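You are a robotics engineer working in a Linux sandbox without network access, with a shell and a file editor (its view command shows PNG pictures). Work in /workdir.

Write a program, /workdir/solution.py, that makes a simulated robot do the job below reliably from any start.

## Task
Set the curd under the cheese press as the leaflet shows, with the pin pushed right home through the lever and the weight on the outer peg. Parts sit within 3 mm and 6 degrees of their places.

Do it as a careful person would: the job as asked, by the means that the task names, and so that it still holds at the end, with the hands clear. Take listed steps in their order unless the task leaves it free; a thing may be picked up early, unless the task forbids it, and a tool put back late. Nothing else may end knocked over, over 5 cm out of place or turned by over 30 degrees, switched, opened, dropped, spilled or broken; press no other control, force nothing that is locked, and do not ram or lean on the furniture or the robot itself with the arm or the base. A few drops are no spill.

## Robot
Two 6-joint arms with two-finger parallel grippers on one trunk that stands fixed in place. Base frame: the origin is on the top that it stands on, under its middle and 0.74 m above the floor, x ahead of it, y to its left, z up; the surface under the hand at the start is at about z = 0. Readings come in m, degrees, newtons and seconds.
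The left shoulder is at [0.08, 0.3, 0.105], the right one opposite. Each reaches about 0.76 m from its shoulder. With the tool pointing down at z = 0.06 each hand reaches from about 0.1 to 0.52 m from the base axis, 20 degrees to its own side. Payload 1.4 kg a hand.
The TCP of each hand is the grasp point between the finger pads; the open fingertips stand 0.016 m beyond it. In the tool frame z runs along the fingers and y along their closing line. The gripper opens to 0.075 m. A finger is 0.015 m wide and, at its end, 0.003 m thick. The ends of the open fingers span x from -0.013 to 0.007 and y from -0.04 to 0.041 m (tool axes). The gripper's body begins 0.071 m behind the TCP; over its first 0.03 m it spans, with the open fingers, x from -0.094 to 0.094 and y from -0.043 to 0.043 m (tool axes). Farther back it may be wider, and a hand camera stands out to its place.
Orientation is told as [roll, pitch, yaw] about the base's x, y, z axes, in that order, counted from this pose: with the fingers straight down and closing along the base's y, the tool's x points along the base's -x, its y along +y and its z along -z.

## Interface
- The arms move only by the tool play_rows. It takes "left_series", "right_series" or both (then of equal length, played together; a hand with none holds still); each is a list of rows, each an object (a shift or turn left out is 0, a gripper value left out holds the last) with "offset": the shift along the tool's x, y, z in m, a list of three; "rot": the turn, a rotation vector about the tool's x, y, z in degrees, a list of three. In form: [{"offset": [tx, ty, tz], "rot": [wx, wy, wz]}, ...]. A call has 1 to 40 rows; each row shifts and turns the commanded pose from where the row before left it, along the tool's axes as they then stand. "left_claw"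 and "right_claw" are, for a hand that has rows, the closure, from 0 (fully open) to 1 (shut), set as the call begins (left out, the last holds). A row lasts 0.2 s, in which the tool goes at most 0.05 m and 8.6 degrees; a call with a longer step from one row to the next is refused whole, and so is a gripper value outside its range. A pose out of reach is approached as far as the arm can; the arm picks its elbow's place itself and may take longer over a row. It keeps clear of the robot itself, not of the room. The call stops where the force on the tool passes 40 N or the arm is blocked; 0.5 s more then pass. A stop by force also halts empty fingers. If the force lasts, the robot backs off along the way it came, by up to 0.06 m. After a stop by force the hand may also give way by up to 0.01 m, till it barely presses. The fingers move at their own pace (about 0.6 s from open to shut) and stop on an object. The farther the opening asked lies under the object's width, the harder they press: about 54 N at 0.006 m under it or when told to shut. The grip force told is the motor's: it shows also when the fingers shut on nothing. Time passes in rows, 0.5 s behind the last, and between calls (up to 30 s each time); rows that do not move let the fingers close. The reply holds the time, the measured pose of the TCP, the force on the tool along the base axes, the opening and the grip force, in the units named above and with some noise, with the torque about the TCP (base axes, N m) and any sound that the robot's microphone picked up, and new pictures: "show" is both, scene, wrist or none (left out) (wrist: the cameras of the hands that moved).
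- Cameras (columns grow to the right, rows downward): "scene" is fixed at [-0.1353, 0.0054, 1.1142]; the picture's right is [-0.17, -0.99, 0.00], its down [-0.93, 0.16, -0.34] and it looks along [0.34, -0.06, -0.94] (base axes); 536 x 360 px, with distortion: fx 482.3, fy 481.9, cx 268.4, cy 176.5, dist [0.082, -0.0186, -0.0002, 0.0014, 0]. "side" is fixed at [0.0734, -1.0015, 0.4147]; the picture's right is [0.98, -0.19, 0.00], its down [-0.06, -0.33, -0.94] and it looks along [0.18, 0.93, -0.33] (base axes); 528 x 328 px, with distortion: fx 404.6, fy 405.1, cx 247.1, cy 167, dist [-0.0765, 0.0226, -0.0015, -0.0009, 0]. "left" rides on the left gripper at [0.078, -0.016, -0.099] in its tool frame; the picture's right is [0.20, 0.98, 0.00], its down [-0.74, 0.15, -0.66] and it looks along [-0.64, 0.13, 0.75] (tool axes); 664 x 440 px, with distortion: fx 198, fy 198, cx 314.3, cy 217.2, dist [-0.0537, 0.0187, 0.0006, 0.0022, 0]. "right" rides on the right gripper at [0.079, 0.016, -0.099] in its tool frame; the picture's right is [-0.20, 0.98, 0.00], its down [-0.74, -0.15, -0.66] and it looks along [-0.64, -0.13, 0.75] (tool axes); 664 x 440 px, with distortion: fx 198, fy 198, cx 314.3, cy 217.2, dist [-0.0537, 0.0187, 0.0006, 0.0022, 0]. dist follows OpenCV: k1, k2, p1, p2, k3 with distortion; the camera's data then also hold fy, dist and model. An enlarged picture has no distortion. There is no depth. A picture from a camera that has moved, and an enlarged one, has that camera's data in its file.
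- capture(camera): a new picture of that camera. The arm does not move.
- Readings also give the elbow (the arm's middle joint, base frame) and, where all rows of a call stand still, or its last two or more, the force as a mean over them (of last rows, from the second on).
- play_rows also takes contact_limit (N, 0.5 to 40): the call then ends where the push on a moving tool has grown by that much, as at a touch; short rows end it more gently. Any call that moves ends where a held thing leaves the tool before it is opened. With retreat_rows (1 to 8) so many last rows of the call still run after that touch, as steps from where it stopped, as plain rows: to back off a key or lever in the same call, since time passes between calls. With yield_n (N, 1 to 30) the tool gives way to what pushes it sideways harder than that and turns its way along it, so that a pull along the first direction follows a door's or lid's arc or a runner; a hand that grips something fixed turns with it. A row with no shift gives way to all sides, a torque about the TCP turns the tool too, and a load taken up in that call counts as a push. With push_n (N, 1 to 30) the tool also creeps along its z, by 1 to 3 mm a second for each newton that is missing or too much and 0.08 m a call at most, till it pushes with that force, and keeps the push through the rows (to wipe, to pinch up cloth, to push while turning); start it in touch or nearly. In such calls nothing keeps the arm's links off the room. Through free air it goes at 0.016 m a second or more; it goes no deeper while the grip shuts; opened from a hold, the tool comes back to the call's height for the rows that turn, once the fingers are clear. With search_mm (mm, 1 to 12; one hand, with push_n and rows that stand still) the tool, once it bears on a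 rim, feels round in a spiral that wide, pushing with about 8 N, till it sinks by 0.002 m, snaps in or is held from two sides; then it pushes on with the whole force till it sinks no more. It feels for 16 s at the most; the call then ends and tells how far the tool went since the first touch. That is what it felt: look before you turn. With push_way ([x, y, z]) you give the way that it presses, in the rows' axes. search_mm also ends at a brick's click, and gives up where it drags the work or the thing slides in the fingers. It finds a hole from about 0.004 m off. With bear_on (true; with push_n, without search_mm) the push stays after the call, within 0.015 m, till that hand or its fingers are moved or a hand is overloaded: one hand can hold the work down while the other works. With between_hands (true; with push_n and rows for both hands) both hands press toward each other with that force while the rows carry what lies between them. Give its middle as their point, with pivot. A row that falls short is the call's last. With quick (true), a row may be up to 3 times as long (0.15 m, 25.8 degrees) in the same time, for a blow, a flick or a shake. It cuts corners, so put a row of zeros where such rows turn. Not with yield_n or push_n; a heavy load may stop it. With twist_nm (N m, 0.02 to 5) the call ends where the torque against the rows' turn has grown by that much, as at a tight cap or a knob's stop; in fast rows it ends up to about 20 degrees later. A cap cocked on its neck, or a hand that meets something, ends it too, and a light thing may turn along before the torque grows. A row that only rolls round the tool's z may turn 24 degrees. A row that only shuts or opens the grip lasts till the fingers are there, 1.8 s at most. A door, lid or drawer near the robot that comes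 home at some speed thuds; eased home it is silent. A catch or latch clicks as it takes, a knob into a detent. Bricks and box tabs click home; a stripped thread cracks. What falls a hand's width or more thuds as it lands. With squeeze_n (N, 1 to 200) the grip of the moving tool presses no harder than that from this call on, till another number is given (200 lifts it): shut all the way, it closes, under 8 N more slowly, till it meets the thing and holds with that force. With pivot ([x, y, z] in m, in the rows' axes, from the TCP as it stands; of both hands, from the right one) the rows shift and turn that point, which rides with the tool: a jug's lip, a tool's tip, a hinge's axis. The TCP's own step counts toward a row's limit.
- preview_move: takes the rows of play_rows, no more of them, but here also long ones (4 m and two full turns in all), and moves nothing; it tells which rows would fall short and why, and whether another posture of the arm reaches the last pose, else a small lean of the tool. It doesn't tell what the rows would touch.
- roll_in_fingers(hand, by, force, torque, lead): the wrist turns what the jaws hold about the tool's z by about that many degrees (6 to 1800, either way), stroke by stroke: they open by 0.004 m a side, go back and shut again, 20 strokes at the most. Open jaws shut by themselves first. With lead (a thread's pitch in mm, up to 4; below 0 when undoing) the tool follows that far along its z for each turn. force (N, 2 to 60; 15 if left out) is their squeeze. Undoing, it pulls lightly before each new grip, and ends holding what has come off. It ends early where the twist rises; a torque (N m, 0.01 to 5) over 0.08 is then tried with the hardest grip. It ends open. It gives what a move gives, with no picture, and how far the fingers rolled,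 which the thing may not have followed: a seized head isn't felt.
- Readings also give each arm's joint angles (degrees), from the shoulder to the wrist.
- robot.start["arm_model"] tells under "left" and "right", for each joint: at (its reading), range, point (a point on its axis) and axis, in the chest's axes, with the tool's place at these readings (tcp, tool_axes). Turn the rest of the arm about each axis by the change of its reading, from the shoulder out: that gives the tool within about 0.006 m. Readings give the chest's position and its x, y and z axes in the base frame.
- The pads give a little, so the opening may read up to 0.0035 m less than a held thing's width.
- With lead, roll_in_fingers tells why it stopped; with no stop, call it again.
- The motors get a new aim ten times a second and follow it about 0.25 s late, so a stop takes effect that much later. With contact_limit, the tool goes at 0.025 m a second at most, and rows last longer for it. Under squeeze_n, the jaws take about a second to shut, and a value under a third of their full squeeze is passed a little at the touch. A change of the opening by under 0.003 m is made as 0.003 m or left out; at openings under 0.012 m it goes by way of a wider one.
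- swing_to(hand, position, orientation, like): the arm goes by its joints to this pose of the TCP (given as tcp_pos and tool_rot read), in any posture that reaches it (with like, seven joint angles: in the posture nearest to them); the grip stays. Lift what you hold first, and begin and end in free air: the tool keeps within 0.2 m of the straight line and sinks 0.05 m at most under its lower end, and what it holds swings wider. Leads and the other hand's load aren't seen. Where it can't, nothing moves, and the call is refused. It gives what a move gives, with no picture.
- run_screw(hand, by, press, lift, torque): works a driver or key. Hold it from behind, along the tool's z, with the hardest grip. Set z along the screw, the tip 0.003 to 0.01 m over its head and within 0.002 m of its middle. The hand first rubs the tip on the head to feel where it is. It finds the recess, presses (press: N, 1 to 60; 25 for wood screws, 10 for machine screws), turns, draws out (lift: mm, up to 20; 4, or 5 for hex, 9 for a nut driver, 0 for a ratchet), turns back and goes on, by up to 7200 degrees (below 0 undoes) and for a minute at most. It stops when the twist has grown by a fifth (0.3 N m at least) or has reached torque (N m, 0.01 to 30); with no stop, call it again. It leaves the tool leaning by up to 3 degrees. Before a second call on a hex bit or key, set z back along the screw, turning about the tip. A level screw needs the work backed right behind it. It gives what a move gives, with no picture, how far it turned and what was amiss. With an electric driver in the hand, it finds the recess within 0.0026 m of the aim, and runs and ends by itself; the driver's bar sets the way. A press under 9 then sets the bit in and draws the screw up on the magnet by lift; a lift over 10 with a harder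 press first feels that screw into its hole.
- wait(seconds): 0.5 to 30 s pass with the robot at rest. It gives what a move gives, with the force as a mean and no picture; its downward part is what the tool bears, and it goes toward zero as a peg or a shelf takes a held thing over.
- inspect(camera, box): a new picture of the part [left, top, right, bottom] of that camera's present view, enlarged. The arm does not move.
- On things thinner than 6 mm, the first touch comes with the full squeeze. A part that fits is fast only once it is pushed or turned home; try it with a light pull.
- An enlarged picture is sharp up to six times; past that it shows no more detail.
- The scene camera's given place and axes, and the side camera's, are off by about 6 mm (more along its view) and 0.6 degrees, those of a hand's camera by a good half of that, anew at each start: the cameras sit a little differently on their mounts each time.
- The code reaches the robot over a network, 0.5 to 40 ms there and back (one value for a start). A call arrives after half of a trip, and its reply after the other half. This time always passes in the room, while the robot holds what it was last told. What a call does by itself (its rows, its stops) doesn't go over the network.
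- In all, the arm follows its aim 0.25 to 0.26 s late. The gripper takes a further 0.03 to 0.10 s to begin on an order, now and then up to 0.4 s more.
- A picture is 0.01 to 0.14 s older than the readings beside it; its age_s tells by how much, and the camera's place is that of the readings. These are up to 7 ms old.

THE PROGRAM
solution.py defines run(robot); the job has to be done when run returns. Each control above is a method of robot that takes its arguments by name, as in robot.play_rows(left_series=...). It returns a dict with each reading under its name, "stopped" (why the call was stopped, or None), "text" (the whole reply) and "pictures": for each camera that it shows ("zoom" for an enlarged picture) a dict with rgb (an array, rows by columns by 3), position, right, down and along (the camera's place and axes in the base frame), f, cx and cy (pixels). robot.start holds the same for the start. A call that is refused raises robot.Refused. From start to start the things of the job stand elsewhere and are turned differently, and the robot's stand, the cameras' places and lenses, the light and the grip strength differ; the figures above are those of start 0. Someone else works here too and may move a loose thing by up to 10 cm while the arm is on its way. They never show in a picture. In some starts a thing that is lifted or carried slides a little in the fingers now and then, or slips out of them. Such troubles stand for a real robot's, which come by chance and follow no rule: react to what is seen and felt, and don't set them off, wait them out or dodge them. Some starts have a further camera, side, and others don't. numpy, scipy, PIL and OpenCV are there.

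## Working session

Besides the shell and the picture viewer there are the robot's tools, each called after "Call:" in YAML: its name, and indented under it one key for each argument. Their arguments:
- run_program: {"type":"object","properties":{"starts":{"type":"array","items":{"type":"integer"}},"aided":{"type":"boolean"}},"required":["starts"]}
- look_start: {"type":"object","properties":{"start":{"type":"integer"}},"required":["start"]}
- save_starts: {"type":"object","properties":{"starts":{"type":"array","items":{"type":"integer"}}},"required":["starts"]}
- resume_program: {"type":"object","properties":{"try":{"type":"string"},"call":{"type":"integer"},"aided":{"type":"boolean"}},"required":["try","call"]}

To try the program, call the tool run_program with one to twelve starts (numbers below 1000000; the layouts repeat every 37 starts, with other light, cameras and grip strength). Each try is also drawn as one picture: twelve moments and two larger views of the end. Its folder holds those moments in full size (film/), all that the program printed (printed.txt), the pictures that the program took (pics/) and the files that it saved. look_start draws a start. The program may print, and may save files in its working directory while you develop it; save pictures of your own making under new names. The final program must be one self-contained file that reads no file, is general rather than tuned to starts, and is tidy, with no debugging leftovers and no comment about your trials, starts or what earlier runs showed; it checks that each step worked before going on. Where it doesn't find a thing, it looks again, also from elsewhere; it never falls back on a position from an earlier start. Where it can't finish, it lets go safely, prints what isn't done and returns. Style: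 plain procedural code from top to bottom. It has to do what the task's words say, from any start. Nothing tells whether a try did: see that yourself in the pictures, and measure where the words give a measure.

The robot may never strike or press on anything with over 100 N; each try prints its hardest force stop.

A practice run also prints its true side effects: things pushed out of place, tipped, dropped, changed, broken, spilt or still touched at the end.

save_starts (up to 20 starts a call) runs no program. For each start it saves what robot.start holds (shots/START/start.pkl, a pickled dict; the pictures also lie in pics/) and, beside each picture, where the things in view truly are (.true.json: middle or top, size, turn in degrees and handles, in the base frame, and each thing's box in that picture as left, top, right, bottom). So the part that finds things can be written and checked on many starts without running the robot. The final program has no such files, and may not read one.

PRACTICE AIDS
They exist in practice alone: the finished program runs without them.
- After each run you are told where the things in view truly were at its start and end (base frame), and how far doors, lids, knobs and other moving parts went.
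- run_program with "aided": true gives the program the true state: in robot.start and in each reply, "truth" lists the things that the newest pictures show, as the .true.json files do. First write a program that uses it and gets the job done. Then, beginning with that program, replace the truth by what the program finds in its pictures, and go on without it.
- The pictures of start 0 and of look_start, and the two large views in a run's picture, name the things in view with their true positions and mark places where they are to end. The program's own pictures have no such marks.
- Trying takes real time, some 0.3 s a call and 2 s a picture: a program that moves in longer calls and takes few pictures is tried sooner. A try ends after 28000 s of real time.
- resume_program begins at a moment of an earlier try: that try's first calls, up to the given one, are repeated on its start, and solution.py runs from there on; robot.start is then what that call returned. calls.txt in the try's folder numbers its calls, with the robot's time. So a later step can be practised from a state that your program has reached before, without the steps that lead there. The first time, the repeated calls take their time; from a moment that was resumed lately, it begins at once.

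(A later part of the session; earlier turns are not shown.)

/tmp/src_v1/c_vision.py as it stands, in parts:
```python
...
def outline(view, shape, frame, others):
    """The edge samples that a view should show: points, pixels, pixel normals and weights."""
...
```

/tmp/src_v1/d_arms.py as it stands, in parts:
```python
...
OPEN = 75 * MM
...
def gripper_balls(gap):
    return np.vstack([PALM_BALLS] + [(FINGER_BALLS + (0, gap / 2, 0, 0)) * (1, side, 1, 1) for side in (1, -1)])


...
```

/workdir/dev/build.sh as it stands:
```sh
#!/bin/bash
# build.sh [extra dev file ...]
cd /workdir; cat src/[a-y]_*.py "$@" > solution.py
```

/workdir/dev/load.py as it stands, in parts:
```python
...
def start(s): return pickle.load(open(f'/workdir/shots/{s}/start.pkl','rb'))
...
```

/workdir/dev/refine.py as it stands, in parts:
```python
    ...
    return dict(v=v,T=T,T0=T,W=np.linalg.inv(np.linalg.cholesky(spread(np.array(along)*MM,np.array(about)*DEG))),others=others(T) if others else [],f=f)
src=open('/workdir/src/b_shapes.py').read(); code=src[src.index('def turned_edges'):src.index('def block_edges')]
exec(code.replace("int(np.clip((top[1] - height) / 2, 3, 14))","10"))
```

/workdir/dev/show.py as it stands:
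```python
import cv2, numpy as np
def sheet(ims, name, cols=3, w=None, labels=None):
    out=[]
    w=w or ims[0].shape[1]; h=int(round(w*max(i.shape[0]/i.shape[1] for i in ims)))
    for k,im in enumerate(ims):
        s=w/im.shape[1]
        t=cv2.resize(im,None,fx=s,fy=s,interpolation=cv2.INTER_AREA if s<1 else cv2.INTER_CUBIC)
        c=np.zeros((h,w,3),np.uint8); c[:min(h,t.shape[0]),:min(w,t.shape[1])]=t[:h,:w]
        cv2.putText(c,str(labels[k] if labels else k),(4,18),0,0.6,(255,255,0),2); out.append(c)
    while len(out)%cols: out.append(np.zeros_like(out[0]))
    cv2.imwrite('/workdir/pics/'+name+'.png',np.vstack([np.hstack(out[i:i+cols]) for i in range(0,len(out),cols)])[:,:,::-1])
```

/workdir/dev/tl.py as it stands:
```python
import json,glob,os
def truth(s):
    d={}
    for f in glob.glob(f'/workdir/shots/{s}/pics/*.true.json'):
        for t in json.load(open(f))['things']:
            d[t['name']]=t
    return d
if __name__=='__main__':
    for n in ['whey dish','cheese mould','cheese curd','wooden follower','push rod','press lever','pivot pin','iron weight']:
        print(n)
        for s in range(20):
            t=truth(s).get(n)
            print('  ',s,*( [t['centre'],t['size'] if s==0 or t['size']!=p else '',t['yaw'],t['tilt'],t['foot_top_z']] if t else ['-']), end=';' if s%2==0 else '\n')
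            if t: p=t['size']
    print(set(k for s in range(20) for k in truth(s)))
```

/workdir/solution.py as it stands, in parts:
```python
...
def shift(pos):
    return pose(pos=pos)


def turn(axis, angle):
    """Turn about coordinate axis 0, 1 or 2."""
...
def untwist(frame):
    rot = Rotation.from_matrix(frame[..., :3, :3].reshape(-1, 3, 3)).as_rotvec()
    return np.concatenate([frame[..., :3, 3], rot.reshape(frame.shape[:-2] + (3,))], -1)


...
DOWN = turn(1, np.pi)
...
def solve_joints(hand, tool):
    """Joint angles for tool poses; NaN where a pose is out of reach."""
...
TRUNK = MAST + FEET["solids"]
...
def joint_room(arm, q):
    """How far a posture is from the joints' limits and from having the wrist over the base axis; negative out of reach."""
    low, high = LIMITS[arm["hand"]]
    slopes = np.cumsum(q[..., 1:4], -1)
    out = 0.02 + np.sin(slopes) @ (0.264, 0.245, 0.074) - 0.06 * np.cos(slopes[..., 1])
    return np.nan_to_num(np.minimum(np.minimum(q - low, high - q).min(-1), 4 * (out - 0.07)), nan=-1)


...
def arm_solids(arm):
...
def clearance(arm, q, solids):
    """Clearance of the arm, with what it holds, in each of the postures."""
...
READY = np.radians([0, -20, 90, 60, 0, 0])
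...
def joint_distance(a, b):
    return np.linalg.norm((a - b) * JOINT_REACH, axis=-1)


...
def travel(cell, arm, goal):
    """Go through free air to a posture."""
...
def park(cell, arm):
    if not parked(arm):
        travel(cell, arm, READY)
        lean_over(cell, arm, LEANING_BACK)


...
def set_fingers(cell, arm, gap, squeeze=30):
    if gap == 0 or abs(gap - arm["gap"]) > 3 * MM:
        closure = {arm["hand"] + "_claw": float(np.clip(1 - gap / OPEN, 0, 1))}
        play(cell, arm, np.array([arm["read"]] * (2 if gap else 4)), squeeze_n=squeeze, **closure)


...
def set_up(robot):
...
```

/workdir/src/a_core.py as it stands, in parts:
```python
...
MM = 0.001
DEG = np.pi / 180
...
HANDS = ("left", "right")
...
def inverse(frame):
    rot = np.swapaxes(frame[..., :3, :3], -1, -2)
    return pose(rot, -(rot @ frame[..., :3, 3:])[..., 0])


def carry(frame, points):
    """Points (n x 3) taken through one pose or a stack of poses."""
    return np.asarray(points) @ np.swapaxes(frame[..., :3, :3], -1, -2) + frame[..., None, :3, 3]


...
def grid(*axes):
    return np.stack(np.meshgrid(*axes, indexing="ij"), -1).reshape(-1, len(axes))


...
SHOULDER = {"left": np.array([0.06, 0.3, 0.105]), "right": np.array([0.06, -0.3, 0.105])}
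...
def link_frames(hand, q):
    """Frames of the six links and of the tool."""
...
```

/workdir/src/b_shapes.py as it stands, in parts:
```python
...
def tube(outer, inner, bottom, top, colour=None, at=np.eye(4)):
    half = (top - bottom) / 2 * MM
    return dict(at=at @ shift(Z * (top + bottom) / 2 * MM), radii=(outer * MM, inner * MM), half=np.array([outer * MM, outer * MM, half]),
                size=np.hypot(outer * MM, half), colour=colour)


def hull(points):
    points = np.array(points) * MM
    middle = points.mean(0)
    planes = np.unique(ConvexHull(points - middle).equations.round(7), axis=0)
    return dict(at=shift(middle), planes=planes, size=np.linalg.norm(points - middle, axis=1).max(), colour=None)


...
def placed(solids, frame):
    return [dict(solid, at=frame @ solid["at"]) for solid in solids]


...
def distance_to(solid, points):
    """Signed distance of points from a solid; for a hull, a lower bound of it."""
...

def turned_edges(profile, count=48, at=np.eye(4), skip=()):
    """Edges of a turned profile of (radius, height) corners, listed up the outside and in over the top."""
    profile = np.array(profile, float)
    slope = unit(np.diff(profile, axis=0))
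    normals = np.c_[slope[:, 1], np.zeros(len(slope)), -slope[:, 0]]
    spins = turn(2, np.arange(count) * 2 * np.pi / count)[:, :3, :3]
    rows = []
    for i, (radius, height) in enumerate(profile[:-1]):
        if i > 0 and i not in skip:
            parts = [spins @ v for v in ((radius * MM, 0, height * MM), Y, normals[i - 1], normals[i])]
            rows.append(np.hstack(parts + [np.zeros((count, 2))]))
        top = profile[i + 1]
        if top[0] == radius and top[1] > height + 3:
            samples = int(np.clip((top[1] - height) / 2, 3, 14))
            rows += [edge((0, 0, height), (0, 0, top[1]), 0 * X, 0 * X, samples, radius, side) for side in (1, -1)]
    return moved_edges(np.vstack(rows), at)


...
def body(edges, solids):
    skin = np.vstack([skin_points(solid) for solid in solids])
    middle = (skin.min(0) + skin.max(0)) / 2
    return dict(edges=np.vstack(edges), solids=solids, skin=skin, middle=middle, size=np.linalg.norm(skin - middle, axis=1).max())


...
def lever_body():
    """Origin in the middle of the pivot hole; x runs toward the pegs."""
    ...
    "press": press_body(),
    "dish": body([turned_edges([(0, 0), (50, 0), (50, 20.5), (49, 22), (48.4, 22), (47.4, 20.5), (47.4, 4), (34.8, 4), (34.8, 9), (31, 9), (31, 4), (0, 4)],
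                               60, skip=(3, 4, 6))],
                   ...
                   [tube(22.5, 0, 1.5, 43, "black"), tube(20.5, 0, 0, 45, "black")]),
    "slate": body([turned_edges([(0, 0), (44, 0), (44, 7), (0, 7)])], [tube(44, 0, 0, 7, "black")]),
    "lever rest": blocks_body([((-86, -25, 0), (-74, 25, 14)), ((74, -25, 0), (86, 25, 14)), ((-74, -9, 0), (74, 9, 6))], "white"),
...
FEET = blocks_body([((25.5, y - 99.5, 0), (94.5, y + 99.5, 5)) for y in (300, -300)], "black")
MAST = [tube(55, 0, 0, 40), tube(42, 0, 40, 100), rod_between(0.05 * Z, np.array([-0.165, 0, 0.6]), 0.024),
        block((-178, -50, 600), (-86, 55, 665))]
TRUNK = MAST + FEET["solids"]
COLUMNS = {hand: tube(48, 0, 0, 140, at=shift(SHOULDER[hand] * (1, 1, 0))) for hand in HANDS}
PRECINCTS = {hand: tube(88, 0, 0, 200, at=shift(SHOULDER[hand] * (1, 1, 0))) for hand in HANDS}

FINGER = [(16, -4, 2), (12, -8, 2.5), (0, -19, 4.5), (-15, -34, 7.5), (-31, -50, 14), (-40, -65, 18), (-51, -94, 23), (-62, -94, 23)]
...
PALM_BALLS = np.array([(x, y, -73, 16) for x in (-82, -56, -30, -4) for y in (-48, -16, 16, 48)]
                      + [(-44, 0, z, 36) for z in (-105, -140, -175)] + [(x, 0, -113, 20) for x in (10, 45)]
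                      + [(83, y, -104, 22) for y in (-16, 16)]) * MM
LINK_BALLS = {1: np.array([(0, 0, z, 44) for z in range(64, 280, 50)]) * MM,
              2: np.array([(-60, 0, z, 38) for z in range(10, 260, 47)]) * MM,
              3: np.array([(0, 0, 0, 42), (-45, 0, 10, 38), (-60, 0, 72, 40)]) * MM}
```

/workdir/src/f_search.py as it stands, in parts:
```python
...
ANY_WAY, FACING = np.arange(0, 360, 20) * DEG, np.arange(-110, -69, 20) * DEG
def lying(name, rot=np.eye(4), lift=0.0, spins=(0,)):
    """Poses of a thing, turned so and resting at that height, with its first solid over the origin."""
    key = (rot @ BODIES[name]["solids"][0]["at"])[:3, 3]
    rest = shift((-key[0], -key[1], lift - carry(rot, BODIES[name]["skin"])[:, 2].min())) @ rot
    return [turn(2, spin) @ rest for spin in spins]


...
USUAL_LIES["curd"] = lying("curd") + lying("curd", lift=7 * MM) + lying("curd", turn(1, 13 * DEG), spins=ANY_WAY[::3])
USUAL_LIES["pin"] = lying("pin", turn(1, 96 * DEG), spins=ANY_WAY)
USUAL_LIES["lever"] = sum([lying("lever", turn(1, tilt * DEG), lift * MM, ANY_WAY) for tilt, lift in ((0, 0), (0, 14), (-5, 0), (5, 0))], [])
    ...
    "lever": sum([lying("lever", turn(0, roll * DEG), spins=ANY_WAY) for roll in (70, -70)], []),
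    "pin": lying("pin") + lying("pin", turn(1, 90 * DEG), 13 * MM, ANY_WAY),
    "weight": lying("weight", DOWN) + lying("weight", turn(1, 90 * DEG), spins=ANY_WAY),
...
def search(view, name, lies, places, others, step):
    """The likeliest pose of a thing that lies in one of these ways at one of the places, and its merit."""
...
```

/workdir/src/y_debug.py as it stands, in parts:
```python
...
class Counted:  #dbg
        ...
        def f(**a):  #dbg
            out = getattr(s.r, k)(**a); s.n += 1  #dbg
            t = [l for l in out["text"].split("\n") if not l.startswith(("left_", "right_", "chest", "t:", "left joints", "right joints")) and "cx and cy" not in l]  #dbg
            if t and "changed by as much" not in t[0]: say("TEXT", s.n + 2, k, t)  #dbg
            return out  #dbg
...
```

```bash
cd /workdir/dev && python - <<'E'
import pickle,re,collections
out,qs=pickle.load(open('../runs/017_start1/prev.pkl','rb'))
for part in (out[:250],out[250:]):
    c=collections.Counter(re.sub(r'[-\d.]+','#',t)[:260] for _,_,t in part)
    for k,n in c.most_common(5): print(n,k)
    print()
print([t for _,_,t in out if 'itself' in t or 'meet' in t][0][:600])
E
```

```text
51 every row is in reach
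21 right hand would fall short: row #, #, #, #, #, #, # (row #: the arm would meet the robot's body; short by # m and # degrees; no clear posture reaches the last pose from here)
16 right hand would fall short: row #, #, #, #, #, # (row #: the arm would meet the robot's body; short by # m and # degrees; no clear posture reaches the last pose from here)
16 right hand would fall short: row #, #, # (row #: the arm would meet the robot's body; short by # m and # degrees; no clear posture reaches the last pose from here; it does with the tool turned by [#, #, #] degrees about the base axes)
15 right hand would fall short: row # (row #: the arm would meet the robot's body; short by # m and # degrees; no clear posture reaches the last pose from here; it does with the tool turned by [#, #, #] degrees about the base axes)

24 right hand would fall short: row #, #, #, #, #, #, #, #, #, #, #, #, #, # (row #: the arm would meet the other arm; short by # m and # degrees; no clear posture reaches the last pose from here)
21 right hand would fall short: row #, #, #, #, #, #, #, #, #, #, #, #, #, #, # (row #: the arm would meet the other arm; short by # m and # degrees; no clear posture reaches the last pose from here)
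15 right hand would fall short: row #, #, #, #, #, #, #, #, #, #, # (row #: the arm would meet the other arm; short by # m and # degrees; no clear posture reaches the last pose from here)
15 right hand would fall short: row #, #, #, #, #, #, #, #, #, #, #, #, #, #, #, #, # (row #: the arm would meet the other arm; short by # m and # degrees; no clear posture reaches the last pose from here)
14 right hand would fall short: row #, #, #, #, #, #, #, #, #, #, #, #, # (row #: the arm would meet the other arm; short by # m and # degrees; no clear posture reaches the last pose from here)

right hand would fall short: row 32, 33, 34, 35, 36, 37, 38, 39 (row 32: the arm would meet the robot's body; short by 0.009 m and 2.0 degrees; no clear posture reaches the last pose from here)
```

```bash
cd /workdir/dev && cat > t_self.py <<'E'
from load import *
import re
out,qq=pickle.load(open('../runs/017_start1/prev.pkl','rb'))
def split(part):
    B=[];OK=[]
    for h,qs,t in part:
        m=re.search(r'row (\d+): ([^;]*); short by ([\d.]+) m and ([\d.]+)',t)
        if not m: OK.append(qs[-1]); continue
        k=int(m[1])
        if 'meet' in m[2]: B.append((qs[k-1],qs[k],m[2][-9:],float(m[3])))
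    return B,np.array(OK)
def groups(q,solids_fn):
    fr=link_frames('right',q); o={}
    for n,b in (('fing',gripper_balls(OPEN)[len(PALM_BALLS):]),('palm',PALM_BALLS[:16]),('motor',PALM_BALLS[16:19]),('stalk',PALM_BALLS[19:21]),('cam',PALM_BALLS[21:])):
        for sn,d in solids_fn(fr,carry(fr[-1],b[:,:3])): o[n+'/'+sn]=(d-b[:,3]).min(-1)*1000
    for l in (2,3):
        b=LINK_BALLS[l]
        for sn,d in solids_fn(fr,carry(fr[l],b[:,:3]))[:1]: o[f'l{l}/'+sn]=(d-b[:,3]).min(-1)*1000
    return o
own=lambda fr,p:[('col',distance_to(COLUMNS['right'],p)),('up',distance_to(tube(44,0,-40,300),(inverse(fr[1])[:,None,:3,:3]@p[...,None])[...,0]+inverse(fr[1])[:,None,:3,3]))]
oth=lambda fr,p:[('col',distance_to(COLUMNS['left'],p))]
if __name__=='__main__':
  for part,fn in ((out[:250],own),(out[250:],oth)):
    B,OK=split(part); print(len(B),len(OK),set(b[2] for b in B))
    g=groups(np.array([b[0] for b in B]),fn); ks=list(g); M=np.array([g[k] for k in ks])
    print('last ok: overall',np.percentile(M.min(0),[0,10,50,90,100]).round())
    for i,k in enumerate(ks): print(' ',k,int((M.argmin(0)==i).sum()),'min',M[i].min().round(),'when least',np.percentile(M[i][M.argmin(0)==i],[0,50,100]).round() if (M.argmin(0)==i).any() else '')
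E
python t_self.py
```

```text
199 51 {"ot's body"}
last ok: overall [-45. -21.  -2.  19.  47.]
  fing/col 0 min 4.0 when least 
  fing/up 95 min -9.0 when least [-7.  0. 47.]
  palm/col 0 min -1.0 when least 
  palm/up 13 min -12.0 when least [-12.  -2.  19.]
  motor/col 0 min 30.0 when least 
  motor/up 0 min 4.0 when least 
  stalk/col 0 min -3.0 when least 
  stalk/up 0 min -11.0 when least 
  cam/col 2 min -31.0 when least [-10. -10. -10.]
  cam/up 89 min -45.0 when least [-45.  -8.  32.]
  l2/col 0 min 77.0 when least 
  l3/col 0 min 73.0 when least 
193 7 {"ot's body", 'other arm'}
last ok: overall [-10.  -0.  14.  25.  43.]
  fing/col 168 min -6.0 when least [-6. 15. 43.]
  palm/col 18 min -3.0 when least [-1.  7. 22.]
  motor/col 0 min 24.0 when least 
  stalk/col 0 min 4.0 when least 
  cam/col 7 min -10.0 when least [-10.  -6.  14.]
  l2/col 0 min 118.0 when least 
  l3/col 0 min 44.0 when least 
```

```bash
cd /workdir/dev && cat > t_self2.py <<'E'
from t_self import *
def bound(part,kind):
    B,OK=split(part); o=[]
    for a,b,why,sh in B:
        if why!=kind: continue
        d=np.linalg.norm(link_frames('right',a)[-1][:3,3]-link_frames('right',b)[-1][:3,3]); o.append(b+(a-b)*min(1,sh/d) if 0 else (a+b)/2)
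    return np.array(o),OK
qo,oko=bound(out[:250],"ot's body"); qx,okx=bound(out[250:],'other arm'); print(len(qo),len(qx))
def seg(p,a,b):
    t=(((p-a)*(b-a)).sum(-1)/((b-a)**2).sum(-1)).clip(0,1); return np.linalg.norm(p-a-t[...,None]*(b-a),axis=-1)
Fo,Fx=link_frames('right',qo),link_frames('right',qx); FL=link_frames('left',qq['left'])
def dist(F,x,K,which):
    s=x[5:].reshape(K,4); pts=np.vstack([s[:,:3],s[:,:3]*(1,-1,1)])*MM; r=np.tile(s[:,3],2); P=carry(F[-1],pts)
    base=SHOULDER['right' if which==0 else 'left']*(1,1,0)
    col=seg(P,base,base+x[0]*MM*Z)*1000-r-(48 if which else x[4])
    U=F[1] if which==0 else FL[1][None]; a=U[:,None,:3,3]+U[:,None,:3,2]*x[1]*MM; b=U[:,None,:3,3]+U[:,None,:3,2]*.26
    up=seg(P,a,b)*1000-r-x[2]
    return np.concatenate([col,up],1)
rng=np.random.default_rng(0)
for which,F in ((1,Fx),(0,Fo)):
  best=None
  for K in (2,3,4):
    for tr in range(25):
        x0=np.r_[100,0,45,0,48,np.c_[rng.uniform(-60,80,K),rng.uniform(0,50,K),rng.uniform(-110,10,K),rng.uniform(10,40,K)].ravel()]
        r=least_squares(lambda x:np.r_[dist(F,x,K,which).min(1),(x-x0)*.03],x0,loss='soft_l1',f_scale=4,max_nfev=40)
        if best is None or r.cost<best.cost or len(best.x)!=len(r.x): best=r
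    d=dist(F,best.x,K,which); print(which,K,best.x[:5].round(),best.x[5:].reshape(K,4).round().tolist(),'res',np.percentile(d.min(1),[2,16,50,84,98]).round(),np.bincount(d.argmin(1),minlength=4*K))
E
python t_self2.py
```

```text
199 162
1 2 [ 92. -13.  28.  -0.  48.] [[-35.0, 36.0, -106.0, 91.0], [-2.0, 38.0, 14.0, 21.0]] res [-10.  -4.  -0.   4.   8.] [31 34 16  2 11 59  6  3]
1 3 [ 95. -12.  29.   0.  48.] [[-3.0, 38.0, 12.0, 23.0], [56.0, 22.0, -116.0, 43.0], [-45.0, 44.0, -96.0, 74.0]] res [-9. -3. -0.  4.  7.] [35  4 27  2  2 14 64  0  4  4  0  6]
1 4 [ 94. -10.  29.   0.  48.] [[-68.0, 49.0, -75.0, 46.0], [-0.0, 39.0, 14.0, 21.0], [-21.0, 37.0, -36.0, 41.0], [63.0, 15.0, -169.0, 86.0]] res [-7. -3.  0.  3.  6.] [18 36  8  3 10  1  2  0  1 51 17  1  6  1  7  0]
0 2 [106. 260. 184.   0.   9.] [[-27.0, -32.0, -72.0, 85.0], [-43.0, 0.0, -239.0, 67.0]] res [-1. -1. -0.  1.  2.] [  1   0   0   0   0 105   0  93]
0 3 [108. 262. 191.   0.  14.] [[-31.0, 27.0, -117.0, 38.0], [-26.0, 29.0, -70.0, 81.0], [-43.0, -0.0, -239.0, 59.0]] res [-1. -1. -0.  1.  2.] [  0   0   0   0   1   0   0   0  91   0   2 105]
0 4 [ 94. 261. 131.   0.  28.] [[50.0, 15.0, -239.0, 8.0], [-59.0, 63.0, -34.0, 29.0], [-43.0, 0.0, -239.0, 119.0], [-1.0, 6.0, 67.0, 36.0]] res [-1. -1. -0.  1.  2.] [  0   0   0   0   0   2   0   0   0   0 105   0   0   0  92   0]
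```

```bash
cd /workdir/dev && cat > t_self3.py <<'E'
from t_self import *
B,OK=split(out[:250]); q=np.array([(b[0]+b[1])/2 for b in B]); F=link_frames('right',q)
for i in range(0,60,4): print(np.degrees(q[i]).round(),(F[-1][i,:3,3]*1000).round(),B[i][3])
print(np.degrees(OK[:10]).round()); print(np.degrees(q).std(0), np.degrees(q).mean(0))
E
python t_self3.py
```

```text
[ 26. -28. 134.  69.  -9. -17.] [ 168. -234.   87.] 0.009
[ 47. -38. 143.  70.   0. -72.] [ 172. -241.   68.] 0.008
[ 35. -27. 133.  66.  11.   5.] [ 192. -240.   87.] 0.008
[-72. -31. 138.  65.   6. -26.] [  65. -434.   76.] 0.008
[-31.  -7. 141.  72.  -4.  70.] [ 162. -299.   32.] 0.004
[ 46. -39. 144.  68.  -4.  76.] [ 110. -170.   70.] 0.011
[-34.  -5. 144.  61.  15. -34.] [  96. -407.   21.] 0.011
[-27. -24. 149.  61.  -4.  97.] [ 198. -306.   19.] 0.005
[ 41.  -4. 133.  69. -14.  -6.] [ 123. -198.   49.] 0.009
[ 70. -28. 139.  71.  -2. -64.] [ 133. -197.   68.] 0.008
[-65. -34. 142.  69. -14.  22.] [ 150. -360.   71.] 0.007
[ 47. -26. 137.  75. -10. -66.] [ 143. -227.   69.] 0.01
[-74. -23. 143.  60.   7.  69.] [ 121. -431.   33.] 0.007
[ 69. -23. 139.  76.  -1. -86.] [ 138. -213.   59.] 0.007
[-72. -20. 141.  74.  -4.  79.] [ 143. -378.   51.] 0.005
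[[ 10. -24. 146.  62.  -0.  25.]
 [-36. -15. 139.  67.   4. -65.]
 [-62. -39. 150.  52.  -2. -52.]
 [ 32. -13. 144.  70.  22.  43.]
 [ 46. -23. 140.  64.   8.  17.]
 [-25. -26. 140.  68.   2.  29.]
 [ 34. -10. 135.  66. -22. -42.]
 [-35.  -6. 128.  70.  10.  37.]
 [  7.   2. 137.  64.  11. -53.]
 [-79. -14. 136.  72. -24. -67.]]
[46.67 12.61  5.18  5.79 10.1  51.28] [  1.42 -24.34 139.34  66.77  -1.28   2.31]
```

```bash
cd /workdir/dev && cat > x6.py <<'E'
def run(robot):
    cell = set_up(robot)
    for a in cell["arms"].values(): a["calibrated"] = True
    park(cell, cell["arms"]["left"])
    arm = cell["arms"]["right"]; rng = np.random.default_rng(1); out = []
    def ask(tag, via, q1):
        qs = np.vstack([np.linspace(arm["q"], via, 9)[1:], np.linspace(via, q1, 33)[1:]]); tools = np.concatenate([[arm["read"]], link_frames("right", qs)[-1]])
        rows = [dict(offset=s[:3].tolist(), rot=np.degrees(s[3:]).tolist()) for s in untwist(inverse(tools[:-1]) @ tools[1:])]
        try: t = robot.preview_move(right_series=rows)["text"]
        except robot.Refused as e: t = "REFUSED " + str(e)
        out.append((tag, arm["gap"], qs, t))
    def targets(n, centre, rmin, rmax, maxlean, zmax):
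        r = rng.uniform(rmin, rmax, n); a = rng.uniform(0, 2 * np.pi, n)
        p = centre + np.c_[r * np.cos(a), r * np.sin(a), rng.uniform(0.01, zmax, n)]
        q = solve_joints("right", shift(p) @ turn(2, rng.uniform(0, 7, n)) @ turn(1, rng.uniform(0, maxlean, n)) @ turn(2, rng.uniform(0, 7, n)) @ DOWN)
        return q[(joint_room(arm, q) > 0.03) & (abs(q[:, 0]) < 2)]
    def vias(g):
        for _ in range(20):
            v = g + rng.normal(0, 0.3, (60, 6)); v = v[joint_room(arm, v) > 0.05]
            if len(v):
                v = v[clearance(arm, v, TRUNK + arm_solids(cell["arms"]["left"])) > 0.035]
                if len(v): return v[joint_distance(v, g).argmin()]
    for gap in (0.075, 0.03):
        travel(cell, arm, READY); set_fingers(cell, arm, gap)
        for tag, c, a, b, lean, z, n in (("own", (0.06, -0.3, 0), 0.05, 0.14, 0.9, 0.07, 450), ("other", (0.06, 0.3, 0), 0.04, 0.11, 1.1, 0.06, 200), ("mast", (0, 0, 0), 0.04, 0.16, 1.4, 0.16, 250)):
            if tag == "other": travel(cell, arm, np.radians([60, -10, 80, 50, 0, 0]))
            for g in targets(60000, np.array(c), a, b, lean, z)[:n]:
                v = vias(g)
                if v is not None: ask(tag, v, g)
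    pickle.dump((out, {h: a["q"] for h, a in cell["arms"].items()}), open("prev.pkl", "wb"))
E
./build.sh dev/x6.py; echo "RESUME=''" >> ../solution.py
```

```text
(no output)
```

Call:
run_program:
  starts: [1]

```text
start 1: the program ran to its end; ended at 71 s after 1809 calls; force stops 0; side effects: none; picture: runs/018_start1/film.png
truly, at the start (base frame, m): whey dish middle [0.131, 0.133, 0.011], turned 6.0 degrees; cheese mould middle [0.154, -0.115, 0.035], turned -61.0 degrees; cheese curd middle [0.209, 0.368, 0.029], turned -110.0 degrees; wooden follower middle [0.158, -0.308, 0.018], turned 152.0 degrees; push rod middle [0.172, -0.003, 0.022], turned 17.0 degrees; press lever middle [0.461, -0.301, 0.035], turned -83.0 degrees; pivot pin middle [0.327, -0.314, 0.01], turned -24.0 degrees; iron weight middle [0.359, -0.448, 0.023], turned 143.0 degrees; lever rest middle [0.461, -0.304, 0.007], turned -83.0 degrees; pin rest middle [0.35, -0.225, 0.014], turned -90.0 degrees; rod rest middle [0.255, -0.315, 0.01], turned -90.0 degrees; curd slate middle [0.262, 0.363, 0.004], turned -90.0 degrees; ripening cheese middle [0.65, -0.365, 0.034], turned -90.0 degrees; ripening cheese middle [0.65, -0.44, 0.034], turned -90.0 degrees; ripening slats middle [0.65, -0.44, 0.007], turned -90.0 degrees; leaflet middle [0.612, 0.062, 0.133], turned -87.0 degrees
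truly, at the end (base frame, m): whey dish middle [0.131, 0.133, 0.011], turned 6.0 degrees; cheese mould middle [0.154, -0.115, 0.035], turned -61.0 degrees; cheese curd middle [0.209, 0.368, 0.029], turned -110.0 degrees; wooden follower middle [0.158, -0.308, 0.018], turned 152.0 degrees; push rod middle [0.172, -0.003, 0.022], turned 17.0 degrees; press lever middle [0.461, -0.301, 0.035], turned -83.0 degrees; pivot pin middle [0.327, -0.314, 0.01], turned -24.0 degrees; iron weight middle [0.359, -0.448, 0.023], turned 143.0 degrees; pin rest middle [0.35, -0.225, 0.014], turned -90.0 degrees; leaflet middle [0.612, 0.062, 0.133], turned -87.0 degrees
```

```bash
cd /workdir/dev && cat > t_self4.py <<'E'
from load import *
import re
out,qq=pickle.load(open('../runs/018_start1/prev.pkl','rb'))
D={}
for tag,gap,qs,t in out:
    m=re.search(r'row (\d+): ([^;]*); short by ([\d.]+) m and ([\d.]+)',t); d=D.setdefault((tag,round(gap*1000,-1)>50),dict(ok=[],bad=[],free=[],why=[]))
    if not m: d['free'].append(qs[-1]); continue
    k=int(m[1])-1; d['why'].append(m[2][-12:])
    if 'meet' in m[2] and k>=9: d['ok'].append(qs[k-1]); d['bad'].append(qs[k])
if __name__=='__main__':
  import collections
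  for k,d in D.items():
    print(k,len(d['ok']),len(d['free']),dict(collections.Counter(d['why'])))
    F=link_frames('right',np.array(d['ok']+d['free']))[-1]; c={'own':(.06,-.3),'other':(.06,.3),'mast':(0,0)}[k[0]]
    r=np.linalg.norm(F[:,:2,3]-c,axis=1)*1000; low=F[:,2,3]<.045; print('   least tcp radius',np.sort(r[low])[:12].round())
    if k[0]=='own':
        Q=np.array(d['ok']+d['free'])[low][np.argsort(r[low])[:6]]; print(np.c_[np.degrees(Q),np.degrees(Q[:,1:4].sum(1))].round())
E
python t_self4.py
```

```text
('own', True) 358 88 {"robot's body": 362}
   least tcp radius [68. 72. 83. 86. 87. 89. 91. 93. 94. 94. 96. 96.]
[[ 30.  21. 135.  69.   6.  16. 225.]
 [ -1.   9. 136.  72.   5.  10. 217.]
 [-65.  -2. 137.  75. -14. -56. 211.]
 [-17.  -0. 139.  72.   7. -32. 211.]
 [ 38. -24. 147.  63.  -3.  17. 186.]
 [ 27.  12. 135.  68.   1. -20. 215.]]
('other', True) 186 8 {"robot's body": 36, 'he other arm': 156}
   least tcp radius [ 54.  70.  81.  97.  99. 103. 104. 109. 114. 116. 123. 130.]
('mast', True) 120 98 {"robot's body": 152}
   least tcp radius [ 52.  69.  77.  90.  91.  96. 111. 113. 115. 118. 130. 130.]
('own', False) 346 101 {"robot's body": 349}
   least tcp radius [57. 73. 77. 81. 81. 82. 84. 84. 85. 86. 86. 87.]
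[[-32.  19. 139.  71.   0.  32. 228.]
 [ -2.  -2. 140.  75.   2.  54. 213.]
 [ 18. -14. 146.  65.   2.  34. 197.]
 [ 22.  18. 133.  75.   5.  56. 227.]
 [-62.  14. 140.  71. -16.  22. 226.]
 [-26.  -2. 139.  71.  15.  38. 207.]]
('other', False) 180 15 {'he other arm': 147, "robot's body": 38}
   least tcp radius [65. 68. 71. 77. 79. 79. 83. 87. 90. 93. 95. 97.]
('mast', False) 107 119 {"robot's body": 130, 'he other arm': 1}
   least tcp radius [62. 69. 74. 74. 76. 77. 79. 80. 89. 96. 96. 97.]
```

```bash
cd /workdir/dev && cat > t_self5.py <<'E'
from t_self4 import *
def seg(p,a,b):
    t=(((p-a)*(b-a)).sum(-1)/(((b-a)**2).sum(-1)+1e-12)).clip(0,1); return np.linalg.norm(p-a-t[...,None]*(b-a),axis=-1)
def prep(keys,which):
    q=np.vstack([D[k][which] for k in keys]); g=np.concatenate([np.full(len(D[k][which]),75 if k[1] else 30) for k in keys]); F=link_frames('right',q)
    return F[-1],F[1],F[0],g
keys=[k for k in D if k[0]=='own']; S={w:prep(keys,w) for w in ('ok','bad','free')}
# finger balls (follow the gap), fixed balls
x0=np.array([95,48, 0,40,  0,30,40,   0,0,12,5, -15,8,-20,12, -45,12,-55,20,   -4,48,-73,16, -82,48,-73,16,  83,16,-104,22, 45,0,-113,20, -44,0,-105,36],float)
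def dist(s,x):
    T,U,B,g=s; f=x[7:19].reshape(3,4); h=x[19:].reshape(-1,4)
    P=[np.c_[np.full(len(g),b[0]),sg*(g/2+b[1]),np.full(len(g),b[2])] for b in f for sg in (1,-1)]+[np.tile(b[:3]*(1,sg,1),(len(g),1)) for b in h[:2] for sg in (1,-1)]+[np.tile(b[:3],(len(g),1)) for b in h[2:]]
    r=np.r_[np.repeat(f[:,3],2),np.repeat(h[:2,3],2),h[2:,3]]; P=np.stack(P,1)*MM; P=P@np.swapaxes(T[:,:3,:3],1,2)+T[:,None,:3,3]
    base=SHOULDER['right']*(1,1,0); o=U[:,None,:3,3]
    return np.stack([seg(P,base,base+x[0]*MM*Z)*1000-x[1], seg(P,o+U[:,None,:3,2]*x[2]*MM,o+U[:,None,:3,2]*.26)*1000-x[3], seg(P,o-U[:,None,:3,1]*x[5]*MM,o+U[:,None,:3,1]*x[5]*MM)*1000-x[6]],1)-r
def res(x):
    a,b,c=[dist(S[w],x).min((1,2)) for w in ('ok','bad','free')]
    return np.r_[(a+b)/2,a.clip(None,0),b.clip(0),c.clip(None,0)*1.5,(x-x0)*.12]
rng=np.random.default_rng(0); best=None
for tr in range(12):
    r=least_squares(res,x0+rng.normal(0,10 if tr else 0,len(x0)),loss='soft_l1',f_scale=3,max_nfev=40)
    if best is None or r.cost<best.cost: best=r
x=best.x; print(x[:7].round(),x[7:].reshape(-1,4).round()); a,b=[dist(S[w],x) for w in ('ok','bad')]
print(np.percentile((a.min((1,2))+b.min((1,2)))/2,[2,16,50,84,98]).round(1)); print(np.bincount(b.reshape(len(b),-1).argmin(1),minlength=39).reshape(3,-1))
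E
python t_self5.py
```

```text
[ 97.  28.  29.  43.   0. 122.  28.] [[  12.   10.  -13.   -9.]
 [  61.   74.  -39.  -16.]
 [ -55.  -16.  -92.   65.]
 [  24.  105.  -85.  -24.]
 [ -18.  164.  -43.  -14.]
 [  81.   17. -123.   22.]
 [  13.  -30. -334.  119.]
 [ -44.    0. -105.   36.]]
[-14.1  -5.3   0.5   6.6  21.4]
[[  0   0  11  21   1   0   1   4   3   2   0   0   0]
 [  0   0  31  21  39  35  47  42  16  12 197  26   0]
 [  2   2  36  43   5  22   8   5  21  13  38   0   0]]
```

```bash
cd /workdir/dev && cat > t_self6.py <<'E'
from t_self4 import *
for tag in ('own','other','mast'):
  for big in (True,False):
    d=D[tag,big]; gap=.075 if big else .03; o={}
    for w in ('ok','bad','free'):
        q=np.array(d[w]); fr=link_frames('right',q); arm=dict(hand='right'); b=gripper_balls(gap)
        c=carry(fr[-1],b[:,:3]); 
        parts={'col':(distance_to(COLUMNS['right'],c)-b[:,3]),'up':distance_to(tube(44,0,-40,300),carry(inverse(fr[1])@fr[-1],b[:,:3]))-b[:,3],'oth':distance_to(COLUMNS['left'],c)-b[:,3],'mast':np.min([distance_to(s,c) for s in MAST],0)-b[:,3],'feet':np.min([distance_to(s,c) for s in FEET['solids']],0)-b[:,3],'table':c[...,2]-b[:,3]}
        o[w]=(q,parts,b)
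    q,parts,b=o['bad']; M=np.stack([parts[k] for k in parts if k!='table'],1); m=M.min((1,2))*1000
    print(tag,big,'bad',np.percentile(m,[2,16,50,84,98]).round(),'by',{k:np.percentile(m[M.min(2).argmin(1)==i],[10,50,90]).round().tolist() for i,k in enumerate(list(parts)[:-1]) if (M.min(2).argmin(1)==i).sum()>4})
    if tag=='own':
        k=M.min(1).argmin(1); grp=np.where(k<16,'palm',np.where(k<19,'motor',np.where(k<21,'stalk',np.where(k<23,'cam','fing'))))
        for g in np.unique(grp): print('    ',g,(grp==g).sum(),np.percentile(m[grp==g],[5,25,50,75,95]).round())
        for i in np.argsort(-m)[:6]: print('      ',np.degrees(q[i]).round(),m[i].round(),(parts['table'][i].min()*1000).round(),b[k[i]]*1000)
E
python t_self6.py
```

```text
own True bad [-36. -11.  -4.  14.  33.] by {'col': [-15.0, -3.0, 0.0], 'up': [-17.0, -5.0, 17.0], 'mast': [-6.0, 12.0, 26.0], 'feet': [3.0, 19.0, 28.0]}
     cam 133 [-37. -16.  -8.  -4.   9.]
     fing 180 [-9. -5. -0. 15. 30.]
     palm 44 [-15.  -8.   3.  12.  25.]
     stalk 1 [-5. -5. -5. -5. -5.]
       [ 45.  -6. 132.  72. -13.  60.] 40.0 39.0 [ -4.77 -48.77 -50.    11.27]
       [-83.  -9. 132.  70.  -2. -65.] 40.0 27.0 [  3.15  40.85 -11.     3.35]
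       [ 75.  -7. 132.  68. -17. -63.] 37.0 14.0 [ 5.42 38.58 14.7   1.08]
       [ 48.  -7. 135.  67. -19.  41.] 35.0 38.0 [ -4.22 -38.58  14.7    1.08]
       [ 93.  -5. 138.  67.  27. -51.] 35.0 43.0 [ -4.  48. -73.  16.]
       [ 60. -24. 158.  45. -67.  75.] 33.0 45.0 [-15.08  39.58   2.     2.08]
own False bad [-34. -19.  -7.  12.  33.] by {'col': [-27.0, -13.0, -1.0], 'up': [-22.0, -8.0, 13.0], 'mast': [-16.0, 8.0, 29.0], 'feet': [17.0, 25.0, 33.0]}
     cam 157 [-34. -15.  -9.  -4.  10.]
     fing 28 [-13.  -4.  16.  25.  33.]
     motor 1 [37. 37. 37. 37. 37.]
     palm 160 [-23. -15.  -8.   9.  26.]
       [-82.  -9. 131.  73.  -4. -49.] 41.0 41.0 [ -4.  48. -73.  16.]
       [ 66.  -6. 131.  78.  -0.  81.] 39.0 36.0 [-30. -48. -73.  16.]
       [ 90.  11. 132.  76.  25. -51.] 37.0 21.0 [ -44.    0. -175.   36.]
       [-62.   6. 126.  82.  15.  70.] 36.0 32.0 [-4.22 16.08 14.7   1.08]
       [-101.   -8.  130.   79.   -9.  -79.] 35.0 40.0 [ -4.  48. -73.  16.]
       [-77. -15. 132.  75.  17.  59.] 34.0 47.0 [ -4. -48. -73.  16.]
other True bad [-19.  -3.   7.  19.  46.] by {'oth': [-7.0, 7.0, 23.0]}
other False bad [-17.  -8.   2.  16.  40.] by {'oth': [-12.0, 2.0, 18.0], 'feet': [24.0, 30.0, 36.0]}
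mast True bad [-24. -14.  -9.   1.  29.] by {'mast': [-18.0, -9.0, 2.0]}
mast False bad [-32. -22. -10.   0.  16.] by {'mast': [-25.0, -10.0, 1.0]}
```

```bash
cd /workdir/dev && cat > t_self7.py <<'E'
from t_self4 import *
def seg(p,a,b):
    t=(((p-a)*(b-a)).sum(-1)/(((b-a)**2).sum(-1)+1e-12)).clip(0,1); return np.linalg.norm(p-a-t[...,None]*(b-a),axis=-1)
def prep(tag,which):
    o=[]
    for big in (True,False):
        q=np.array(D[tag,big][which]); F=link_frames('right',q); b=gripper_balls(.075 if big else .03); b=b[np.r_[0:23,23:len(b):2]]
        o.append((carry(F[-1],b[:,:3]),F[1],F[-1]))
    return [np.concatenate(c) for c in zip(*o)]+[b[:,3]*1000]
FL=link_frames('left',qq['left'])[1]
S={(t,w):prep(t,w) for t in ('own','other') for w in ('ok','bad','free')}
names='bx by bh tx ty | u0 ur | sh sr sx sz | cx cy cz cr | palm fing'.replace('| ','').split()
x0=np.array([40,100,70,40,40, 0,40, 30,40,0,0, 83,16,-104,22, 0,0],float)
def dist(s,x,tag):
    P,U,T,r=s; P=P.copy(); r=r.copy(); P[:,21]=P[:,22]=carry(T,x[None,11:14]*MM)[:,0]; r[21:23]=x[14]; r[:16]+=x[15]; r[23:]+=x[16]
    base=SHOULDER['right' if tag=='own' else 'left']*(1,1,0); U=U if tag=='own' else FL[None]; o=U[:,None,:3,3]
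    H=hull([(a*x[0],b*x[1],0) for a in (1,-1) for b in (1,-1)]+[(a*x[3],b*x[4],x[2]) for a in (1,-1) for b in (1,-1)])
    L=(P-base)-H['at'][:3,3]; pl=(L@H['planes'][:,:3].T+H['planes'][:,3]).max(-1)
    c=o+(U[:,None,:3,0]*x[9]+U[:,None,:3,2]*x[10])*MM
    return np.stack([pl*1000, seg(P,o+U[:,None,:3,2]*x[5]*MM,o+U[:,None,:3,2]*.26)*1000-x[6], seg(P,c-U[:,None,:3,1]*x[7]*MM,c+U[:,None,:3,1]*x[7]*MM)*1000-x[8]],1)-r
def mast(s): return (np.min([distance_to(m,s[0]) for m in MAST],0)*1000-s[3]).min(1)
keep={t:mast(S[t,'bad'])>12 for t in ('own','other')}
def res(x):
    o=[]
    for t in ('own','other'):
        a,b,c=[dist(S[t,w],x,t).min((1,2)) for w in ('ok','bad','free')]; k=keep[t]; o+=[(a+b)[k]/2*.5,a.clip(None,0),b.clip(0)[k],c.clip(None,0)]
    return np.concatenate(o+[(x-x0)*.3])
rng=np.random.default_rng(0); best=None
for tr in range(4):
    r=least_squares(res,x0+rng.normal(0,8 if tr else 0,len(x0)),loss='soft_l1',f_scale=3,max_nfev=25,diff_step=None,x_scale=10)
    print(r.cost)
    if best is None or r.cost<best.cost: best=r
x=best.x; print(dict(zip(names,x.round().tolist())))
for t in ('own','other'):
    a,b=[dist(S[t,w],x,t)[keep[t]] for w in ('ok','bad')]
    print(t,'ok',np.percentile(a.min((1,2)),[2,16,50,84,98]).round(1),'bad',np.percentile(b.min((1,2)),[2,16,50,84,98]).round(1),np.bincount(b.min(2).argmin(1)))
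E
timeout 560 python t_self7.py
```

```text
17715.955053714108
18171.33328599022
17895.717814915995
14416.931221021863
{'bx': 31.0, 'by': 100.0, 'bh': 119.0, 'tx': 30.0, 'ty': 43.0, 'u0': -8.0, 'ur': 32.0, 'sh': 12.0, 'sr': 29.0, 'sx': -7.0, 'sz': -7.0, 'cx': 80.0, 'cy': 18.0, 'cz': -113.0, 'cr': 30.0, 'palm': 0.0, 'fing': 11.0}
own ok [-10.5  -3.8   2.9  10.9  22.5] bad [-13.9  -6.7  -0.1   7.7  19.2] [410 278   7]
other ok [-15.2  -5.9   0.4   5.4  16.3] bad [-18.7 -11.   -5.   -0.1   9.4] [130 223  13]
```

```bash
cd /workdir && cp -r src /tmp/src_016 && python - <<'E'
import re
def sub(f,a,b,n=1):
    s=open(f).read(); assert s.count(a)>=1,(f,a); open(f,'w').write(s.replace(a,b) if n==0 else s.replace(a,b,n))
f='src/b_shapes.py'
s=open(f).read()
a=s.index('    "dish": body('); b=s.index('    "slate": body(')
s=s[:a]+'''    "dish": body([turned_edges([(0, 0), (49.8, 0), (49.8, 19.2), (49.8, 21.8), (47.4, 21.8), (47.4, 19.4), (47.4, 3.7), (34.7, 3.7), (34.7, 9.7),
                                (32.5, 9.7), (30.8, 8), (30.8, 3.7), (0, 3.7)], 60, skip=(6, 9), soft=(3, 4))],
                 [tube(47.4, 0, 0, 3.7, "grey"), tube(49.8, 47.4, 0, 21.8), tube(34.7, 30.8, 3.7, 8, "grey"), tube(34.7, 32.5, 8, 9.7, "grey")]),
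    "mould": body([turned_edges([(27, 0), (30.1, 0), (30.1, 70), (28.6, 70), (27, 68.5), (27, 0), (30.1, 0)])],
                  [tube(30.1, 27, 0, 68.5, "grey"), tube(30.1, 28.6, 68.5, 70)]),
    "curd": body([turned_edges([(0, 0), (22.9, 0), (25.2, 3.2), (25.2, 44.8), (22.9, 48), (0, 48)], soft=(2, 3))],
                 [tube(25.2, 0, 3.2, 44.8, "cream"), tube(22.9, 0, 0, 48, "cream")]),
    "follower": body([turned_edges([(0, 0), (24.5, 0), (26, 1.5), (26, 11), (25.2, 12.2), (12, 12.2), (12, 36), (8.1, 36), (6.6, 34.5), (6.6, 20)])],
                     [tube(26, 0, 1.5, 11, "wood"), tube(24.5, 0, 0, 12.2, "wood"), tube(12, 8.1, 12, 36, "wood"), tube(8.5, 6.6, 12, 34.5)]),
    "rod": body([turned_edges([(0, 0), (4.1, 0), (6, 1), (6, 13.8), (9, 13.8), (9, 37.8), (12, 37.8), (12, 43), (11, 44), (0, 44)], 32, skip=(3, 5))],
                [tube(6, 0, 1, 14, "grey"), tube(9, 0, 13.8, 38, "grey"), tube(12, 0, 37.8, 43, "grey"), tube(11, 0, 43, 44, "grey"),
                 tube(4.1, 0, 0, 1)]),
    "lever": lever_body(),
    "pin": body([turned_edges([(0, -20), (8.5, -20), (9.9, -18.7), (9.9, 0), (4, 0), (4, 43.3), (2.3, 47.3), (0, 47.3)], 24, skip=(4, 5), soft=(2,))],
                [tube(9.9, 0, -18.7, 0, "red"), tube(8.5, 0, -20, 0, "red"), tube(4, 0, 0, 43.3), tube(2.3, 0, 43, 47.3)]),
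    "weight": body([turned_edges([(0, 0), (21, 0), (22.5, 1.3), (22.5, 43), (20.5, 45), (0, 45)])],
                   [tube(22.5, 0, 1.3, 43, "black"), tube(20.5, 0, 0, 45, "black")]),
'''+s[b:]
open(f,'w').write(s)
sub(f,'''def turned_edges(profile, count=48, at=np.eye(4), skip=()):
    """Edges of a turned profile of (radius, height) corners, listed up the outside and in over the top."""''','''def turned_edges(profile, count=48, at=np.eye(4), skip=(), soft=()):
    """Edges of a turned profile of (radius, height) corners, listed up the outside and in over the top.

    A soft corner shows only where it is the outline.
    """''')
sub(f,"rows.append(np.hstack(parts + [np.zeros((count, 2))]))","rows.append(np.hstack(parts + [np.tile([1e-6 * (i in soft), 0], (count, 1))]))")
sub(f,'''COLUMNS = {hand: tube(48, 0, 0, 140, at=shift(SHOULDER[hand] * (1, 1, 0))) for hand in HANDS}
PRECINCTS = {hand: tube(88, 0, 0, 200, at=shift(SHOULDER[hand] * (1, 1, 0))) for hand in HANDS}
''','''COLUMNS = {hand: tube(44, 0, 0, 140, at=shift(SHOULDER[hand] * (1, 1, 0))) for hand in HANDS}
# The robot keeps its hands out of the whole hull round an arm's foot and column.
BASES = [solid for hand in HANDS for solid in placed([hull(np.vstack([grid((-35, 35), (-100, 100), [0]), grid((-35, 35), (-45, 45), [120])]))],
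                                                     shift(SHOULDER[hand] * (1, 1, 0)))]
UPPER_ARM = tube(36, 0, -30, 300)
''')
f='src/f_search.py'
sub(f,'''USUAL_LIES["pin"] = lying("pin", turn(1, 96 * DEG), spins=ANY_WAY)''','''USUAL_LIES["pin"] = lying("pin", turn(1, 90 * DEG), spins=ANY_WAY)''')
sub(f,'''"pin": lying("pin") + lying("pin", turn(1, 90 * DEG), 13 * MM, ANY_WAY),''','''"pin": lying("pin") + lying("pin", turn(1, 98 * DEG), spins=ANY_WAY) + lying("pin", turn(1, 90 * DEG), 13 * MM, ANY_WAY),''')
E
cat > dev/ed.py <<'E'
def sub(f,a,b,n=1):
    f='/workdir/src/'+f; s=open(f).read(); assert s.count(a)>=1,(f,a); open(f,'w').write(s.replace(a,b) if n==0 else s.replace(a,b,n))
def put(f,name,text):
    """replace top-level def name (up to the next top-level statement) by text"""
    import re
    f='/workdir/src/'+f; s=open(f).read(); a=s.index('\ndef '+name+'(')+1
    m=re.search(r'\n\n\n(?=\S)|\n*\Z',s[a:]); open(f,'w').write(s[:a]+text.strip('\n')+s[a+m.start():] if text.strip() else s[:a]+s[a+m.end():])
E
cd dev; python - <<'E'
import pickle,re,collections
out,qq=pickle.load(open('../runs/018_start1/prev.pkl','rb'))
c=collections.Counter(re.sub(r'[-\d.]+','#',t.split('(')[-1])[-150:] for *_,t in out)
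for k,n in c.most_common(12): print(n,k)
E
python - <<'E'
import json,glob
for s in range(20):
    for f in glob.glob(f'/workdir/shots/{s}/pics/*scene*.true.json')[:1]:
        d=json.load(open(f)); print(s,[(t['name'].split()[-1],t['centre'][2],t['tilt']) for t in (d if isinstance(d,list) else d['things']) if t['tilt'] or t['name'] in('pivot pin',) and t['centre'][2]!=0.01 or t['name']=='push rod' and t['centre'][2]!=0.022])
E
```

```text
756 row #: the arm would meet the robot's body; short by # m and # degrees; no clear posture reaches the last pose from here)
429 every row is in reach
329 ; short by # m and # degrees; no clear posture reaches the last pose from here; it does with the tool turned by [#, #, #] degrees about the base axes)
273 row #: the arm would meet the other arm; short by # m and # degrees; no clear posture reaches the last pose from here)
11 row #: the arm would meet the robot's body; short by # m and # degrees; another posture of the arm reaches the last pose)
2 row #: the arm would meet the other arm; short by # m and # degrees; another posture of the arm reaches the last pose)
0 []
1 [('curd', 0.029, 15)]
2 [('lever', 0.026, 2)]
3 [('lever', 0.033, 6), ('pin', 0.015, 45)]
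4 []
5 [('pin', 0.008, 79)]
6 []
7 [('curd', 0.028, 11)]
8 []
9 []
10 []
11 [('curd', 0.028, 11), ('pin', 0.01, 11)]
12 [('pin', 0.01, 150)]
13 []
14 []
15 []
16 []
17 [('lever', 0.028, 4)]
18 [('pin', 0.01, 11)]
19 [('lever', 0.031, 5)]
```

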